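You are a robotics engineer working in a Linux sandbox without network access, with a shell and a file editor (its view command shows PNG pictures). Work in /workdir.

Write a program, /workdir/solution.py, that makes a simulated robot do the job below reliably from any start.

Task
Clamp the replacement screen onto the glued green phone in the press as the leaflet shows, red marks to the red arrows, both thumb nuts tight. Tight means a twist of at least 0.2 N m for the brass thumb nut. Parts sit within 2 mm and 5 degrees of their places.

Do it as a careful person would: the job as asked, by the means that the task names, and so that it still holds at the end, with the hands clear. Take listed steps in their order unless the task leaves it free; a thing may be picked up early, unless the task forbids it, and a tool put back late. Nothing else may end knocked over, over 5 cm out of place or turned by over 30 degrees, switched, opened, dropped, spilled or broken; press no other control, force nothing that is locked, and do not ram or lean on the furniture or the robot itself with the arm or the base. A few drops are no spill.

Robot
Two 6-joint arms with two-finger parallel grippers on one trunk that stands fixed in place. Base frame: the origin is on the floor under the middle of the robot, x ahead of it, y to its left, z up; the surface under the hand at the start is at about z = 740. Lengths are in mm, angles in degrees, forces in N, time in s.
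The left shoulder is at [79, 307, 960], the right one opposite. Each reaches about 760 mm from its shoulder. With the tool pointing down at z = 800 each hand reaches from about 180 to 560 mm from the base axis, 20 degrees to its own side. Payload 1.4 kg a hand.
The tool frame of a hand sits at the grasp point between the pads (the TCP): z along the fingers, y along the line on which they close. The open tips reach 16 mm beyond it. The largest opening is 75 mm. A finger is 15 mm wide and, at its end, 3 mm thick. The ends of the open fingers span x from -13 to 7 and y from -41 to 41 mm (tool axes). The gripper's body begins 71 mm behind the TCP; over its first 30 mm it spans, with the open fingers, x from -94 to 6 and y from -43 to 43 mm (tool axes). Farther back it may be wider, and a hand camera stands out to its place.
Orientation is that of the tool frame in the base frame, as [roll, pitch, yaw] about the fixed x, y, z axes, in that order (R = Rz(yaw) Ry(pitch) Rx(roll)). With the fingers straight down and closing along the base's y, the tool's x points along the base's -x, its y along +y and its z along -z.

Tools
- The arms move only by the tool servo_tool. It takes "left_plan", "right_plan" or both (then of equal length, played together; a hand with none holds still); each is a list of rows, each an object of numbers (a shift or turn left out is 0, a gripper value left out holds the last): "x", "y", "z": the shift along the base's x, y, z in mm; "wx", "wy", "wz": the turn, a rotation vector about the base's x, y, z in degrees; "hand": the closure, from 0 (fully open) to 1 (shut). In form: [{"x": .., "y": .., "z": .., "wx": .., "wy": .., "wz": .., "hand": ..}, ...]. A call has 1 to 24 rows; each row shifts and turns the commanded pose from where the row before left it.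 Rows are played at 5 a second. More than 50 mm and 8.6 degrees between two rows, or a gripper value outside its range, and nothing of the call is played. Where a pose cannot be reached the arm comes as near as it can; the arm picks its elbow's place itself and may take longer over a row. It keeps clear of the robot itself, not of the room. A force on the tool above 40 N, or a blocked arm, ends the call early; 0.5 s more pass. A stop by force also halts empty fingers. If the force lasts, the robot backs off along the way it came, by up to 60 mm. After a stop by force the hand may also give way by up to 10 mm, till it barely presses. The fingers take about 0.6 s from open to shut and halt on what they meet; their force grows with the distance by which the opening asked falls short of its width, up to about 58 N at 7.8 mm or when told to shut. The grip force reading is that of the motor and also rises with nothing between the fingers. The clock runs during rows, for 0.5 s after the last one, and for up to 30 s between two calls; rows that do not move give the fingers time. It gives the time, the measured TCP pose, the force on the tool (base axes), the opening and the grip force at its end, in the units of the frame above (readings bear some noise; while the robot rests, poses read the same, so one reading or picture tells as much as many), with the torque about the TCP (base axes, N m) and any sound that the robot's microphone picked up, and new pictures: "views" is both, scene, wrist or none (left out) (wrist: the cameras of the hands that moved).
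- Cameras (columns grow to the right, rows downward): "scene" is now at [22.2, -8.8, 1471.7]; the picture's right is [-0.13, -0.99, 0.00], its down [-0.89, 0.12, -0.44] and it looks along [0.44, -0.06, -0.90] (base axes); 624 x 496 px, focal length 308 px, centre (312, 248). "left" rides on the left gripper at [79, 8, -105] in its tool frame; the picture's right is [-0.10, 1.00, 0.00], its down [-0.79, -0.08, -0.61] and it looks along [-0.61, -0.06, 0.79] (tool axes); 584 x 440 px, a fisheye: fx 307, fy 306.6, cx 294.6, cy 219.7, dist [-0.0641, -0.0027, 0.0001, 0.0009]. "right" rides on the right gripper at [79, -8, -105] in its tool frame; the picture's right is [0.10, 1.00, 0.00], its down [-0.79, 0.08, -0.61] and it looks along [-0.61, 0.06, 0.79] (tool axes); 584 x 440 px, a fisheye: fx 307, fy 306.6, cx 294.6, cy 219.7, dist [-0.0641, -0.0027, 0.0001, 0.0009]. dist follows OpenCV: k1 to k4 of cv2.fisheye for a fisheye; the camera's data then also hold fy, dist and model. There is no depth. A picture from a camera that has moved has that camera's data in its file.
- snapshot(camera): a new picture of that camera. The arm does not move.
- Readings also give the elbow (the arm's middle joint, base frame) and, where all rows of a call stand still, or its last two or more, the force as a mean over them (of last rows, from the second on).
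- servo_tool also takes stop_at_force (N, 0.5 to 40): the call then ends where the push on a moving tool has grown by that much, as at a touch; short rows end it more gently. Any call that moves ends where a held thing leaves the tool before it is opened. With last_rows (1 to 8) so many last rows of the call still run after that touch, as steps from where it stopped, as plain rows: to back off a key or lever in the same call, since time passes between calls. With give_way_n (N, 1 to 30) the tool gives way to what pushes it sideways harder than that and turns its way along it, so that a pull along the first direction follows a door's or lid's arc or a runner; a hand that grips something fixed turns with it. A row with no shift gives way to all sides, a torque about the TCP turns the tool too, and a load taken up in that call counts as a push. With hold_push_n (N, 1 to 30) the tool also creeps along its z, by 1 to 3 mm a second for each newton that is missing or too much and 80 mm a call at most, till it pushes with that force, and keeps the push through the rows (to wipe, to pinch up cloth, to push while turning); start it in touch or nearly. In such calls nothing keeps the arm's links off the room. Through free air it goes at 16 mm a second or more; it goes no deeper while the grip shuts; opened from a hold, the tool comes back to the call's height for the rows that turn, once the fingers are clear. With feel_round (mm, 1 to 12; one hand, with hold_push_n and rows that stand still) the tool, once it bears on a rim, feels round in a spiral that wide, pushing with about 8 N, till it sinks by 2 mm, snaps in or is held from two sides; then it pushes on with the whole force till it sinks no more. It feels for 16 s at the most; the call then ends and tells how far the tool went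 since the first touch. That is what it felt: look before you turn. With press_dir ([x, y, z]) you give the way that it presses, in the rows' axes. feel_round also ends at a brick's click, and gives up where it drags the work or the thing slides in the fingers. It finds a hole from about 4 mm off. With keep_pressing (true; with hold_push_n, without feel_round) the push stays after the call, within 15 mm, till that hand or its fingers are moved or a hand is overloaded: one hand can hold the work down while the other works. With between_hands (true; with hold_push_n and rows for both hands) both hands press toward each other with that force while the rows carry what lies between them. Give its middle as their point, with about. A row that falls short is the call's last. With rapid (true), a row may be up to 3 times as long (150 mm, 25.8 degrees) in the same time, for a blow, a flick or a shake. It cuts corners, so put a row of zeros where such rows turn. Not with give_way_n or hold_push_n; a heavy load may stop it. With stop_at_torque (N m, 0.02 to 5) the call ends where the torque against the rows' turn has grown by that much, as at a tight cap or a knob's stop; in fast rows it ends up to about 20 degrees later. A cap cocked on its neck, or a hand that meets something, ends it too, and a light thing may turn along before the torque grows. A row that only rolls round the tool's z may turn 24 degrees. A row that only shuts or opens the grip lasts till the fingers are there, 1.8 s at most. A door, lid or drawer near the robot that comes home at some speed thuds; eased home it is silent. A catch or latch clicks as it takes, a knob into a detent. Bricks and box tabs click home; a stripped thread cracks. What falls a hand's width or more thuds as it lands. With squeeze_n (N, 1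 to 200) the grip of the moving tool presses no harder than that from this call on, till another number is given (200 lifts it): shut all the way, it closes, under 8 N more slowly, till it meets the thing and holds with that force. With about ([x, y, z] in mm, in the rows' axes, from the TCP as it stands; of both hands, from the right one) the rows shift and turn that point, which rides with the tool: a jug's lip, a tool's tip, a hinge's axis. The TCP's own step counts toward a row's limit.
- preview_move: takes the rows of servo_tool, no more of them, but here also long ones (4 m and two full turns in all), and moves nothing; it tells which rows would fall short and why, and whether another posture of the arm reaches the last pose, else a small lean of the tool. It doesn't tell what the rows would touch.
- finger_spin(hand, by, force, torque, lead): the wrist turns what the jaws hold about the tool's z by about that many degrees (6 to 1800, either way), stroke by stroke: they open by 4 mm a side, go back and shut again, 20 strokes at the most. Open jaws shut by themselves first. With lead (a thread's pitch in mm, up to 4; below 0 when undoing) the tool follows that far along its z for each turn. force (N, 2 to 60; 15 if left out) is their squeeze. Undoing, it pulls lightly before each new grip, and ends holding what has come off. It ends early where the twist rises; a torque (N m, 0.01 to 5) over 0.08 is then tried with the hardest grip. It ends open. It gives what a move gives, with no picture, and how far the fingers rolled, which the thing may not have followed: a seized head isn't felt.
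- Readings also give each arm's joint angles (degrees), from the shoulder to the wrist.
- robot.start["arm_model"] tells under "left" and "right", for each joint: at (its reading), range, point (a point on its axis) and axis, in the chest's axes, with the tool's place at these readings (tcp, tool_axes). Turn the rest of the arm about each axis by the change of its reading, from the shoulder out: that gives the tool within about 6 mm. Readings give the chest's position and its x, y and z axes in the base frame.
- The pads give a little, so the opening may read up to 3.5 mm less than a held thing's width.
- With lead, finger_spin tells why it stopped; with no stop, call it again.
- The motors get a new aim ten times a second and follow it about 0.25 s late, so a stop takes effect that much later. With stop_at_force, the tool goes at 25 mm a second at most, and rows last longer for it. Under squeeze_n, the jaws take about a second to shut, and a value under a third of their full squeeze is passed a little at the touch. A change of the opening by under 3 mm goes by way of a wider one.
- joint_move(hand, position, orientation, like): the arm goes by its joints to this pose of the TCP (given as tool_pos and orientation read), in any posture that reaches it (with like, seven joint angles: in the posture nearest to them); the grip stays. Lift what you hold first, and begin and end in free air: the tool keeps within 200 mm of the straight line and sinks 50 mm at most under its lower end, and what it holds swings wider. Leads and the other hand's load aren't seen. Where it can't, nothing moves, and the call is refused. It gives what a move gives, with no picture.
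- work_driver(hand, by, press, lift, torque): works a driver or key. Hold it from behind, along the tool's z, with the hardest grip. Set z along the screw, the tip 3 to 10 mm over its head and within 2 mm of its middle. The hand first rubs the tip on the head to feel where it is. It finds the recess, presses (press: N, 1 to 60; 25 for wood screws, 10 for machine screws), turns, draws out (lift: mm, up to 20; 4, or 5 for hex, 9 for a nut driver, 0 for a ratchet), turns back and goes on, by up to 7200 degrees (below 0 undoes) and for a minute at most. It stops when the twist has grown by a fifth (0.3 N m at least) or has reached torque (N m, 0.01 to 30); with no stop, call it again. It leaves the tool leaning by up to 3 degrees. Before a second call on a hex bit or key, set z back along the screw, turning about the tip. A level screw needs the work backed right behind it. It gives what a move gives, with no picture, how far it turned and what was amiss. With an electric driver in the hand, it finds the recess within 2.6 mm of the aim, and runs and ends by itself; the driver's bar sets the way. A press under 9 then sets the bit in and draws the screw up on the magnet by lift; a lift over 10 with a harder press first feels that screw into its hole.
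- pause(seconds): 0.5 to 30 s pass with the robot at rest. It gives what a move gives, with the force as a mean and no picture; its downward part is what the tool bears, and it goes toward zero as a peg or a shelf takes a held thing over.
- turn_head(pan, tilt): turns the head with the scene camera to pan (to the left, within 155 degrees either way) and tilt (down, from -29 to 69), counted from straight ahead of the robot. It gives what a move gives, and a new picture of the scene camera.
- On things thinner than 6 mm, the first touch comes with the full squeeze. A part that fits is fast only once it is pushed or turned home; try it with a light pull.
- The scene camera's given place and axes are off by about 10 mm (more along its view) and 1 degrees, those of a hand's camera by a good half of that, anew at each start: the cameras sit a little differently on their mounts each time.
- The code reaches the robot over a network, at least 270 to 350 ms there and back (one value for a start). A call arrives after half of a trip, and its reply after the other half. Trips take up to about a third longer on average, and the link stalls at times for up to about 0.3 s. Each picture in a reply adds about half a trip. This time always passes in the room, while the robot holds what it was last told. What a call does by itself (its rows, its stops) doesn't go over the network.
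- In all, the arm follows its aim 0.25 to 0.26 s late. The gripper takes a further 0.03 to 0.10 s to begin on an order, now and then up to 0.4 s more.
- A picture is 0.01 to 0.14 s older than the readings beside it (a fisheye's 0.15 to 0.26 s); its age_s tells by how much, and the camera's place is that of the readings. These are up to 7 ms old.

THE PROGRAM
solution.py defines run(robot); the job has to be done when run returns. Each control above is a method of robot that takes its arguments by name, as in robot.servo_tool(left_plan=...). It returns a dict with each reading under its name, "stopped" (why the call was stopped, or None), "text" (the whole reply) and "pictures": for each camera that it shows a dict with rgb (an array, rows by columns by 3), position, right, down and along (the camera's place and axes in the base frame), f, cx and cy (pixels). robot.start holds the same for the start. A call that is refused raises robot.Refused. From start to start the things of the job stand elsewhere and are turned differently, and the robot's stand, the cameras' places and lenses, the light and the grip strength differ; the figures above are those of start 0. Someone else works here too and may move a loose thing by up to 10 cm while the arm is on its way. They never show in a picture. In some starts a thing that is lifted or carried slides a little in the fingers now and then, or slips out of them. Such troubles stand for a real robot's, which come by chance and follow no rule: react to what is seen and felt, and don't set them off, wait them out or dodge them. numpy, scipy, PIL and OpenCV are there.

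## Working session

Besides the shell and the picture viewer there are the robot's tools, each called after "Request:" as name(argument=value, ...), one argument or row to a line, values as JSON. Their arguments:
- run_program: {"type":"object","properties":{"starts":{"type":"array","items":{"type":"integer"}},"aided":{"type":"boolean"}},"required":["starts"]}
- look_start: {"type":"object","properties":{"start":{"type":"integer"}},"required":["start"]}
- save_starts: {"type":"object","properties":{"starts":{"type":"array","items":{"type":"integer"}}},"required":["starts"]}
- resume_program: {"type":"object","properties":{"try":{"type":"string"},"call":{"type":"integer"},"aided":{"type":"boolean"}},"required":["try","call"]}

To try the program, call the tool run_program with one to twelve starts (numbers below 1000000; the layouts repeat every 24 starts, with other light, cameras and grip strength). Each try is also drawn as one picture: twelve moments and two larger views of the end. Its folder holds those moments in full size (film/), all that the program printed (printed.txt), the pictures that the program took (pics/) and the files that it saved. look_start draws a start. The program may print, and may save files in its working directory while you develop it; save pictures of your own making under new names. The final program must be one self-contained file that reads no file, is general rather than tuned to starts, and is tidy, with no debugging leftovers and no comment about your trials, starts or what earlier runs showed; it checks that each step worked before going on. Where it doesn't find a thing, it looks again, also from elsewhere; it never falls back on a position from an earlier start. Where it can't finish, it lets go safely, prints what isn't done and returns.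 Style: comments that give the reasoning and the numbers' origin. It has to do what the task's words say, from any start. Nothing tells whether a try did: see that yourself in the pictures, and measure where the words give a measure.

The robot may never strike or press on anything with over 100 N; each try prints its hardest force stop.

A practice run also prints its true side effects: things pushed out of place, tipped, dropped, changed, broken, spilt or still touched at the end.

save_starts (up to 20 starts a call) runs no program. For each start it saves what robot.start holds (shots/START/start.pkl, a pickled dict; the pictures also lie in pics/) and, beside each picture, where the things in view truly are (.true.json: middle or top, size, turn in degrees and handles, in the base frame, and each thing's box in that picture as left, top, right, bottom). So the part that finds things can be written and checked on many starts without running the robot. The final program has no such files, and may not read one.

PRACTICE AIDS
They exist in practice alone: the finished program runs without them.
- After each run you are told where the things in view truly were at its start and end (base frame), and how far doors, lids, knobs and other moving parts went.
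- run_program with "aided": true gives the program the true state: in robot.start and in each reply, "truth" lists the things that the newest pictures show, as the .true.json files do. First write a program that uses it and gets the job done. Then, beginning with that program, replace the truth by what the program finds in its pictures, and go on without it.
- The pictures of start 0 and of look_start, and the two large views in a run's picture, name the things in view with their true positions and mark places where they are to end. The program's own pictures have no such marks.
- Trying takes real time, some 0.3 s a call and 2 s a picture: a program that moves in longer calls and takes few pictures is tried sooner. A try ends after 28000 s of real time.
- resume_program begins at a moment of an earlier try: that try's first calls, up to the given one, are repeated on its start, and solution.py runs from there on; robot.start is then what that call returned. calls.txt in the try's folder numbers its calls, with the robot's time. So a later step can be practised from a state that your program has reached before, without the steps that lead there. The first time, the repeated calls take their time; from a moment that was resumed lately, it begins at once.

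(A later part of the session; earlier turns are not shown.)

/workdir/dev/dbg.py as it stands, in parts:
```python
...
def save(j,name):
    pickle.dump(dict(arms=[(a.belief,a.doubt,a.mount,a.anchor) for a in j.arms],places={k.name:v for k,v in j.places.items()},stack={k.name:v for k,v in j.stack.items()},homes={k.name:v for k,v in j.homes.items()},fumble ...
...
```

Request:
run_program(
  starts=[170,179,180,181,182,183,184,185,186,187,188,189],
)

```text
start 170: the program ran to its end; ended at 1176 s after 522 calls; force stops 0; side effects: none; picture: runs/078_start170/film.png
truly, at the start (base frame, mm): glued green phone middle [450.0, 147.0, 757.0], turned -79.0 degrees; replacement screen middle [544.0, 165.0, 754.0], turned -79.0 degrees; yellow rubber pad middle [399.0, -442.0, 756.0], turned -101.0 degrees; blue pressure plate middle [485.0, -459.0, 757.0], turned -101.0 degrees; brass thumb nut middle [369.0, -33.0, 747.0], turned 141.0 degrees; brass thumb nut middle [585.0, -456.0, 747.0], turned -159.0 degrees; black press board middle [403.0, -443.0, 747.0], turned -101.0 degrees; grey screen board middle [495.0, 155.0, 746.0], turned -79.0 degrees
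truly, at the end (base frame, mm): glued green phone middle [445.0, -106.0, 758.0], turned -90.0 degrees; replacement screen middle [445.0, -106.0, 760.0], turned -90.0 degrees; yellow rubber pad middle [445.0, -106.0, 764.0], turned -90.0 degrees; blue pressure plate middle [445.0, -107.0, 771.0], turned -90.0 degrees; brass thumb nut middle [444.0, -185.0, 783.0], turned 75.0 degrees; brass thumb nut middle [445.0, -29.0, 783.0], turned -151.0 degrees; black press board middle [402.0, -443.0, 747.0], turned -101.0 degrees; grey screen board middle [495.0, 155.0, 746.0], turned -79.0 degrees; screen press base middle [444.0, -107.0, 765.0], turned -90.0 degrees
Looking again, since the nut is not where it was expected.
Looking again, since a move ended early (stopped in row 14 (right hand): the held thing left the tool; the commanded pose is now the measured one).
The screen is clamped onto the phone and both nuts are tight.

start 179: the program ran to its end; ended at 1022 s after 458 calls; force stops 0; side effects: none; picture: runs/078_start179/film.png
truly, at the start (base frame, mm): glued green phone middle [373.0, 252.0, 757.0], turned -93.0 degrees; replacement screen middle [469.0, 247.0, 754.0], turned -93.0 degrees; yellow rubber pad middle [441.0, -392.0, 756.0], turned -86.0 degrees; blue pressure plate middle [529.0, -386.0, 757.0], turned -86.0 degrees; brass thumb nut middle [359.0, -115.0, 747.0], turned -97.0 degrees; brass thumb nut middle [711.0, -318.0, 747.0], turned -79.0 degrees; black press board middle [445.0, -392.0, 747.0], turned -86.0 degrees; grey screen board middle [419.0, 250.0, 746.0], turned -93.0 degrees; screen press base middle [515.0, -70.0, 765.0], turned -90.0 degrees
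truly, at the end (base frame, mm): glued green phone middle [503.0, -50.0, 758.0], turned -89.0 degrees; replacement screen middle [503.0, -51.0, 760.0], turned -89.0 degrees; yellow rubber pad middle [502.0, -51.0, 764.0], turned -89.0 degrees; blue pressure plate middle [503.0, -51.0, 771.0], turned -89.0 degrees; brass thumb nut middle [504.0, -129.0, 783.0], turned -161.0 degrees; brass thumb nut middle [502.0, 27.0, 783.0], turned -85.0 degrees; black press board middle [445.0, -392.0, 747.0], turned -86.0 degrees; grey screen board middle [419.0, 250.0, 746.0], turned -93.0 degrees
The screen is clamped onto the phone and both nuts are tight.

start 180: the program ran to its end; ended at 998 s after 472 calls; force stops 0; side effects: none; picture: runs/078_start180/film.png
truly, at the start (base frame, mm): glued green phone middle [513.0, 319.0, 757.0], turned -125.0 degrees; replacement screen middle [591.0, 263.0, 754.0], turned -125.0 degrees; yellow rubber pad middle [450.0, -256.0, 756.0], turned -89.0 degrees; blue pressure plate middle [538.0, -254.0, 757.0], turned -89.0 degrees; brass thumb nut middle [651.0, -134.0, 747.0], turned 48.0 degrees; brass thumb nut middle [391.0, -109.0, 747.0], turned -13.0 degrees; grey screen board middle [550.0, 292.0, 746.0], turned -125.0 degrees; black press board middle [454.0, -256.0, 747.0], turned -89.0 degrees
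truly, at the end (base frame, mm): glued green phone middle [500.0, 18.0, 758.0], turned -90.0 degrees; replacement screen middle [501.0, 18.0, 760.0], turned -90.0 degrees; yellow rubber pad middle [500.0, 17.0, 764.0], turned -90.0 degrees; blue pressure plate middle [500.0, 17.0, 771.0], turned -90.0 degrees; brass thumb nut middle [500.0, 96.0, 783.0], turned 41.0 degrees; brass thumb nut middle [500.0, -60.0, 783.0], turned -68.0 degrees; black press board middle [454.0, -256.0, 747.0], turned -89.0 degrees; grey screen board middle [551.0, 292.0, 746.0], turned -125.0 degrees
The screen is clamped onto the phone and both nuts are tight.

start 181: the program ran to its end; ended at 1149 s after 513 calls; force stops 0; side effects: none; picture: runs/078_start181/film.png
truly, at the start (base frame, mm): glued green phone middle [476.0, 347.0, 757.0], turned -80.0 degrees; replacement screen middle [571.0, 364.0, 754.0], turned -80.0 degrees; yellow rubber pad middle [444.0, -248.0, 756.0], turned -81.0 degrees; blue pressure plate middle [531.0, -234.0, 757.0], turned -81.0 degrees; brass thumb nut middle [544.0, -59.0, 747.0], turned -108.0 degrees; brass thumb nut middle [342.0, -53.0, 747.0], turned 155.0 degrees; black press board middle [448.0, -248.0, 747.0], turned -81.0 degrees; grey screen board middle [521.0, 355.0, 746.0], turned -80.0 degrees
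truly, at the end (base frame, mm): glued green phone middle [501.0, 61.0, 758.0], turned -91.0 degrees; replacement screen middle [501.0, 61.0, 760.0], turned -91.0 degrees; yellow rubber pad middle [501.0, 62.0, 764.0], turned -90.0 degrees; blue pressure plate middle [501.0, 61.0, 771.0], turned -91.0 degrees; brass thumb nut middle [502.0, 139.0, 783.0], turned -139.0 degrees; brass thumb nut middle [500.0, -17.0, 783.0], turned 101.0 degrees; grey screen board middle [521.0, 355.0, 746.0], turned -80.0 degrees; black press board middle [448.0, -248.0, 747.0], turned -81.0 degrees
Looking again, since the nut is not where it was expected.
The screen is clamped onto the phone and both nuts are tight.

start 182: the program ran to its end; ended at 994 s after 446 calls; force stops 0; side effects: none; picture: runs/078_start182/film.png
truly, at the start (base frame, mm): glued green phone middle [444.0, 286.0, 757.0], turned -110.0 degrees; replacement screen middle [534.0, 252.0, 754.0], turned -110.0 degrees; yellow rubber pad middle [525.0, -329.0, 756.0], turned -99.0 degrees; blue pressure plate middle [612.0, -343.0, 757.0], turned -99.0 degrees; brass thumb nut middle [347.0, -83.0, 747.0], turned 46.0 degrees; brass thumb nut middle [340.0, -234.0, 747.0], turned 178.0 degrees; screen press base middle [515.0, -20.0, 765.0], turned -90.0 degrees; grey screen board middle [487.0, 270.0, 746.0], turned -110.0 degrees; black press board middle [529.0, -329.0, 747.0], turned -99.0 degrees
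truly, at the end (base frame, mm): glued green phone middle [500.0, -19.0, 758.0], turned -89.0 degrees; replacement screen middle [500.0, -19.0, 760.0], turned -89.0 degrees; yellow rubber pad middle [500.0, -19.0, 764.0], turned -89.0 degrees; blue pressure plate middle [500.0, -19.0, 771.0], turned -90.0 degrees; brass thumb nut middle [501.0, -97.0, 783.0], turned -28.0 degrees; brass thumb nut middle [499.0, 59.0, 783.0], turned 163.0 degrees; black press board middle [513.0, -329.0, 747.0], turned -99.0 degrees; grey screen board middle [487.0, 270.0, 746.0], turned -110.0 degrees
The screen is clamped onto the phone and both nuts are tight.

start 183: the program ran to its end; ended at 1939 s after 848 calls; force stops 0; side effects: none; picture: runs/078_start183/film.png
truly, at the start (base frame, mm): glued green phone middle [416.0, 218.0, 757.0], turned -106.0 degrees; replacement screen middle [509.0, 193.0, 754.0], turned -106.0 degrees; yellow rubber pad middle [548.0, -384.0, 756.0], turned -91.0 degrees; blue pressure plate middle [636.0, -385.0, 757.0], turned -91.0 degrees; brass thumb nut middle [358.0, -401.0, 747.0], turned 26.0 degrees; brass thumb nut middle [506.0, -236.0, 747.0], turned 19.0 degrees; grey screen board middle [461.0, 206.0, 746.0], turned -106.0 degrees; black press board middle [552.0, -384.0, 747.0], turned -91.0 degrees; screen press base middle [515.0, -70.0, 765.0], turned -90.0 degrees
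truly, at the end (base frame, mm): glued green phone middle [495.0, -54.0, 758.0], turned -88.0 degrees; replacement screen middle [495.0, -54.0, 760.0], turned -88.0 degrees; yellow rubber pad middle [497.0, -54.0, 764.0], turned -87.0 degrees; blue pressure plate middle [496.0, -55.0, 771.0], turned -88.0 degrees; brass thumb nut middle [493.0, 23.0, 783.0], turned 49.0 degrees; brass thumb nut middle [498.0, -133.0, 783.0], turned -12.0 degrees; black press board middle [527.0, -384.0, 747.0], turned -92.0 degrees; grey screen board middle [461.0, 206.0, 746.0], turned -106.0 degrees
Looking again, since a nut would not go onto its stud.
The screen is clamped onto the phone and both nuts are tight.

start 184: the program ran to its end; ended at 1021 s after 469 calls; force stops 0; side effects: none; picture: runs/078_start184/film.png
truly, at the start (base frame, mm): glued green phone middle [492.0, 300.0, 757.0], turned -102.0 degrees; replacement screen middle [586.0, 280.0, 754.0], turned -102.0 degrees; yellow rubber pad middle [479.0, -279.0, 756.0], turned -94.0 degrees; blue pressure plate middle [567.0, -285.0, 757.0], turned -94.0 degrees; brass thumb nut middle [609.0, -111.0, 747.0], turned 39.0 degrees; brass thumb nut middle [370.0, -231.0, 753.0], turned -138.0 degrees; black press board middle [483.0, -279.0, 747.0], turned -94.0 degrees; grey screen board middle [537.0, 290.0, 746.0], turned -102.0 degrees
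truly, at the end (base frame, mm): glued green phone middle [499.0, -5.0, 758.0], turned -88.0 degrees; replacement screen middle [499.0, -5.0, 760.0], turned -88.0 degrees; yellow rubber pad middle [498.0, -6.0, 764.0], turned -88.0 degrees; blue pressure plate middle [499.0, -6.0, 771.0], turned -88.0 degrees; brass thumb nut middle [496.0, 72.0, 783.0], turned 14.0 degrees; brass thumb nut middle [501.0, -83.0, 783.0], turned -169.0 degrees; black press board middle [483.0, -279.0, 747.0], turned -94.0 degrees; grey screen board middle [516.0, 297.0, 746.0], turned -101.0 degrees
The screen is clamped onto the phone and both nuts are tight.

start 185: the program ran to its end; ended at 955 s after 444 calls; force stops 0; side effects: none; picture: runs/078_start185/film.png
truly, at the start (base frame, mm): glued green phone middle [486.0, 142.0, 757.0], turned -72.0 degrees; replacement screen middle [577.0, 172.0, 754.0], turned -72.0 degrees; yellow rubber pad middle [449.0, -444.0, 756.0], turned -95.0 degrees; blue pressure plate middle [537.0, -452.0, 757.0], turned -95.0 degrees; brass thumb nut middle [613.0, -158.0, 747.0], turned 8.0 degrees; brass thumb nut middle [342.0, -368.0, 753.0], turned -157.0 degrees; black press board middle [453.0, -445.0, 747.0], turned -95.0 degrees; screen press base middle [515.0, -120.0, 765.0], turned -90.0 degrees; grey screen board middle [529.0, 157.0, 746.0], turned -72.0 degrees
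truly, at the end (base frame, mm): glued green phone middle [503.0, -112.0, 758.0], turned -88.0 degrees; replacement screen middle [503.0, -112.0, 760.0], turned -87.0 degrees; yellow rubber pad middle [503.0, -113.0, 764.0], turned -89.0 degrees; blue pressure plate middle [503.0, -113.0, 771.0], turned -88.0 degrees; brass thumb nut middle [501.0, -35.0, 783.0], turned -16.0 degrees; brass thumb nut middle [506.0, -190.0, 783.0], turned -171.0 degrees; black press board middle [453.0, -445.0, 747.0], turned -95.0 degrees; grey screen board middle [513.0, 161.0, 746.0], turned -72.0 degrees
The screen is clamped onto the phone and both nuts are tight.

start 186: the program ran to its end; ended at 1050 s after 494 calls; force stops 0; side effects: none; picture: runs/078_start186/film.png
truly, at the start (base frame, mm): glued green phone middle [478.0, 251.0, 757.0], turned -58.0 degrees; replacement screen middle [559.0, 303.0, 754.0], turned -58.0 degrees; yellow rubber pad middle [526.0, -327.0, 756.0], turned -113.0 degrees; blue pressure plate middle [606.0, -362.0, 757.0], turned -113.0 degrees; brass thumb nut middle [424.0, -95.0, 747.0], turned 79.0 degrees; brass thumb nut middle [459.0, -404.0, 753.0], turned 148.0 degrees; screen press base middle [515.0, -20.0, 765.0], turned -90.0 degrees; grey screen board middle [517.0, 276.0, 746.0], turned -58.0 degrees; black press board middle [529.0, -329.0, 747.0], turned -113.0 degrees
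truly, at the end (base frame, mm): glued green phone middle [493.0, -10.0, 758.0], turned -88.0 degrees; replacement screen middle [493.0, -10.0, 760.0], turned -88.0 degrees; yellow rubber pad middle [493.0, -10.0, 764.0], turned -88.0 degrees; blue pressure plate middle [493.0, -11.0, 771.0], turned -88.0 degrees; brass thumb nut middle [496.0, -88.0, 783.0], turned 23.0 degrees; brass thumb nut middle [490.0, 68.0, 783.0], turned 151.0 degrees; black press board middle [515.0, -324.0, 747.0], turned -113.0 degrees; grey screen board middle [517.0, 276.0, 746.0], turned -58.0 degrees
The screen is clamped onto the phone and both nuts are tight.

start 187: the program ran to its end; ended at 1002 s after 445 calls; force stops 0; side effects: none; picture: runs/078_start187/film.png
truly, at the start (base frame, mm): glued green phone middle [407.0, 257.0, 757.0], turned -69.0 degrees; replacement screen middle [497.0, 291.0, 754.0], turned -69.0 degrees; yellow rubber pad middle [447.0, -283.0, 756.0], turned -87.0 degrees; blue pressure plate middle [535.0, -279.0, 757.0], turned -87.0 degrees; brass thumb nut middle [441.0, -123.0, 747.0], turned 120.0 degrees; brass thumb nut middle [565.0, -103.0, 747.0], turned 38.0 degrees; black press board middle [451.0, -283.0, 747.0], turned -87.0 degrees; screen press base middle [515.0, 30.0, 765.0], turned -90.0 degrees; grey screen board middle [450.0, 274.0, 746.0], turned -69.0 degrees
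truly, at the end (base frame, mm): glued green phone middle [506.0, 22.0, 758.0], turned -87.0 degrees; replacement screen middle [506.0, 23.0, 760.0], turned -87.0 degrees; yellow rubber pad middle [507.0, 23.0, 764.0], turned -87.0 degrees; blue pressure plate middle [506.0, 22.0, 771.0], turned -87.0 degrees; brass thumb nut middle [511.0, -55.0, 783.0], turned 78.0 degrees; brass thumb nut middle [501.0, 100.0, 783.0], turned 12.0 degrees; grey screen board middle [450.0, 274.0, 746.0], turned -69.0 degrees; black press board middle [451.0, -283.0, 747.0], turned -87.0 degrees
The screen is clamped onto the phone and both nuts are tight.

start 188: the program ran to its end; ended at 912 s after 403 calls; force stops 0; side effects: none; picture: runs/078_start188/film.png
truly, at the start (base frame, mm): glued green phone middle [414.0, 343.0, 757.0], turned -71.0 degrees; replacement screen middle [505.0, 375.0, 754.0], turned -71.0 degrees; yellow rubber pad middle [501.0, -292.0, 756.0], turned -90.0 degrees; blue pressure plate middle [589.0, -292.0, 757.0], turned -90.0 degrees; brass thumb nut middle [388.0, -66.0, 747.0], turned -107.0 degrees; brass thumb nut middle [618.0, -118.0, 747.0], turned 145.0 degrees; screen press base middle [515.0, 30.0, 765.0], turned -90.0 degrees; grey screen board middle [458.0, 358.0, 746.0], turned -71.0 degrees; black press board middle [505.0, -292.0, 747.0], turned -90.0 degrees
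truly, at the end (base frame, mm): glued green phone middle [501.0, 20.0, 758.0], turned -89.0 degrees; replacement screen middle [501.0, 20.0, 760.0], turned -89.0 degrees; yellow rubber pad middle [500.0, 20.0, 764.0], turned -89.0 degrees; blue pressure plate middle [500.0, 20.0, 771.0], turned -89.0 degrees; brass thumb nut middle [502.0, -58.0, 783.0], turned -159.0 degrees; brass thumb nut middle [499.0, 98.0, 783.0], turned 122.0 degrees; grey screen board middle [458.0, 358.0, 746.0], turned -71.0 degrees; black press board middle [505.0, -292.0, 747.0], turned -90.0 degrees
The screen is clamped onto the phone and both nuts are tight.

start 189: the program ran to its end; ended at 1034 s after 482 calls; force stops 0; side effects: none; picture: runs/078_start189/film.png
truly, at the start (base frame, mm): glued green phone middle [424.0, 230.0, 757.0], turned -77.0 degrees; replacement screen middle [518.0, 251.0, 754.0], turned -77.0 degrees; yellow rubber pad middle [473.0, -413.0, 756.0], turned -90.0 degrees; blue pressure plate middle [561.0, -414.0, 757.0], turned -90.0 degrees; brass thumb nut middle [424.0, -309.0, 753.0], turned -21.0 degrees; brass thumb nut middle [584.0, -259.0, 747.0], turned -77.0 degrees; screen press base middle [515.0, -70.0, 765.0], turned -90.0 degrees; grey screen board middle [469.0, 240.0, 746.0], turned -77.0 degrees; black press board middle [477.0, -413.0, 747.0], turned -90.0 degrees
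truly, at the end (base frame, mm): glued green phone middle [509.0, -56.0, 758.0], turned -92.0 degrees; replacement screen middle [510.0, -56.0, 760.0], turned -92.0 degrees; yellow rubber pad middle [510.0, -55.0, 764.0], turned -92.0 degrees; blue pressure plate middle [508.0, -57.0, 771.0], turned -92.0 degrees; brass thumb nut middle [507.0, -134.0, 783.0], turned -45.0 degrees; brass thumb nut middle [511.0, 22.0, 783.0], turned -90.0 degrees; black press board middle [477.0, -413.0, 747.0], turned -90.0 degrees; grey screen board middle [469.0, 240.0, 746.0], turned -77.0 degrees
Looking again, since a move ended early (stopped in row 14 (right hand): the held thing left the tool; the commanded pose is now the measured one).
The screen is clamped onto the phone and both nuts are tight.
```

```bash
cd /workdir && cmp solution.py runs/078_start189/solution.py && echo same && grep -c "#DEV" solution.py; grep -n "open(\|truth\|pickle" solution.py; grep -n "print(" solution.py; python - <<'E'
from PIL import Image
import glob
W=Image.new('RGB',(1600,960))
for i,s in enumerate([170]+list(range(179,190))):
    f=sorted(glob.glob(f'runs/078_start{s}/film/11_*'))[0]
    W.paste(Image.open(f).crop((70,0,570,400)).resize((400,320)),(i%4*400,i//4*320))
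W.save('view/ends.png')
E
```

```text
same
0
1865:            print('The screen is clamped onto the phone and both nuts are tight.')
1868:            print(f'Looking again, since {trouble}.')
1873:        print(f'The hands may not be clear, since {trouble}.')
1874:    print(f"Not done: {'; '.join(job.undone())}.")
```

View /workdir/view/ends.png

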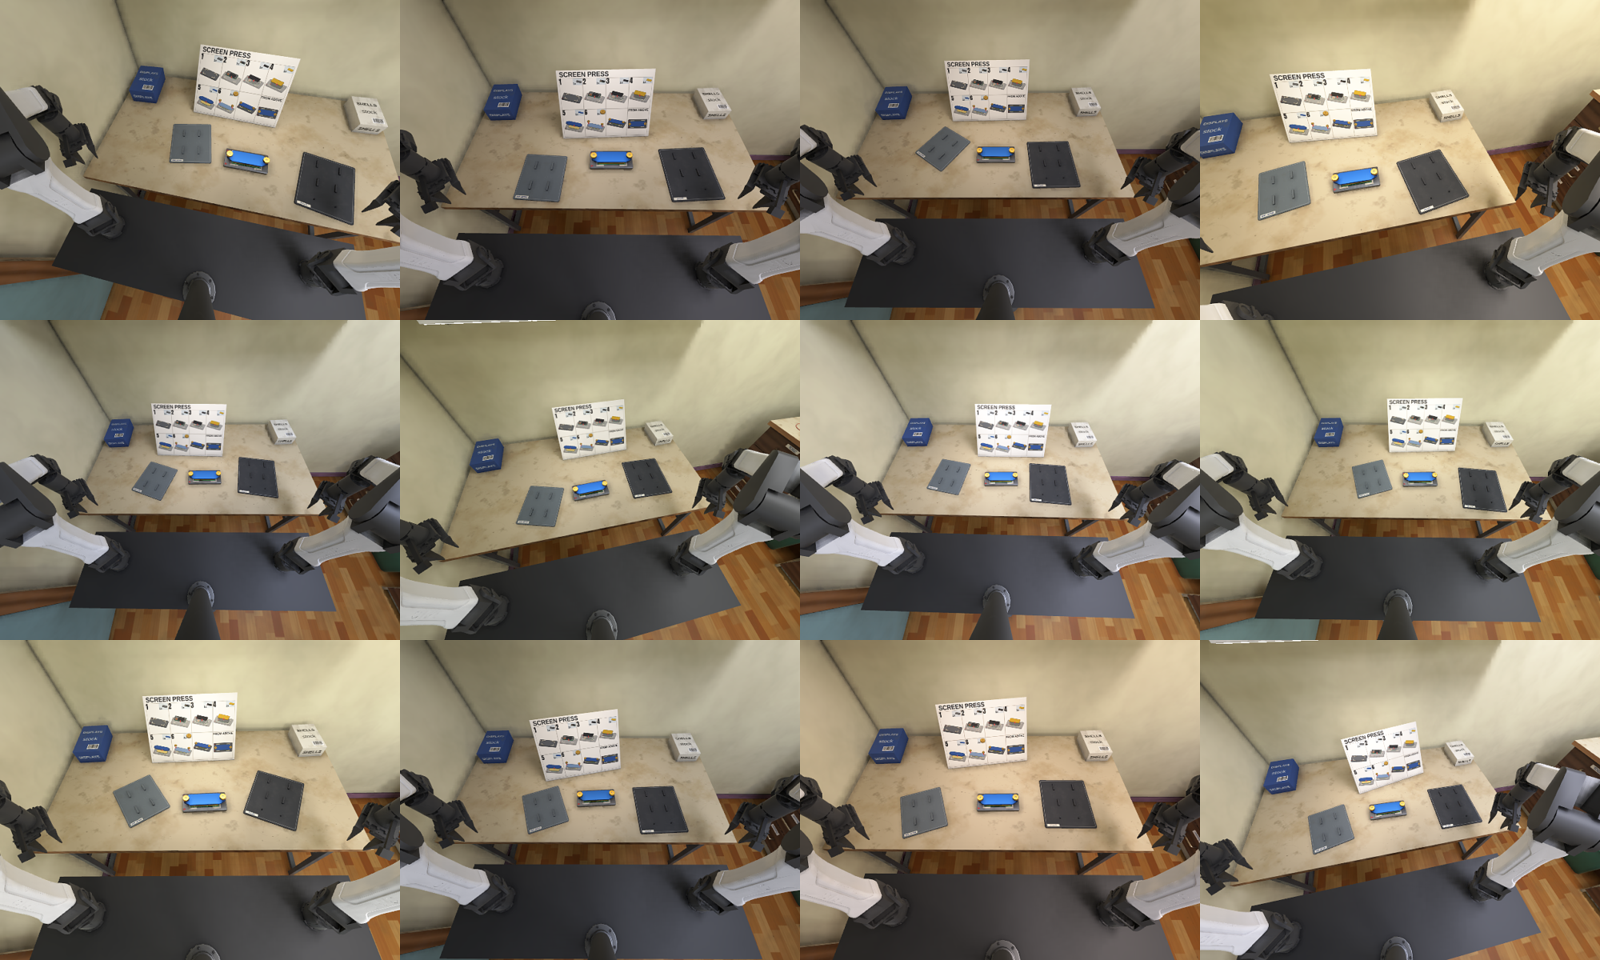

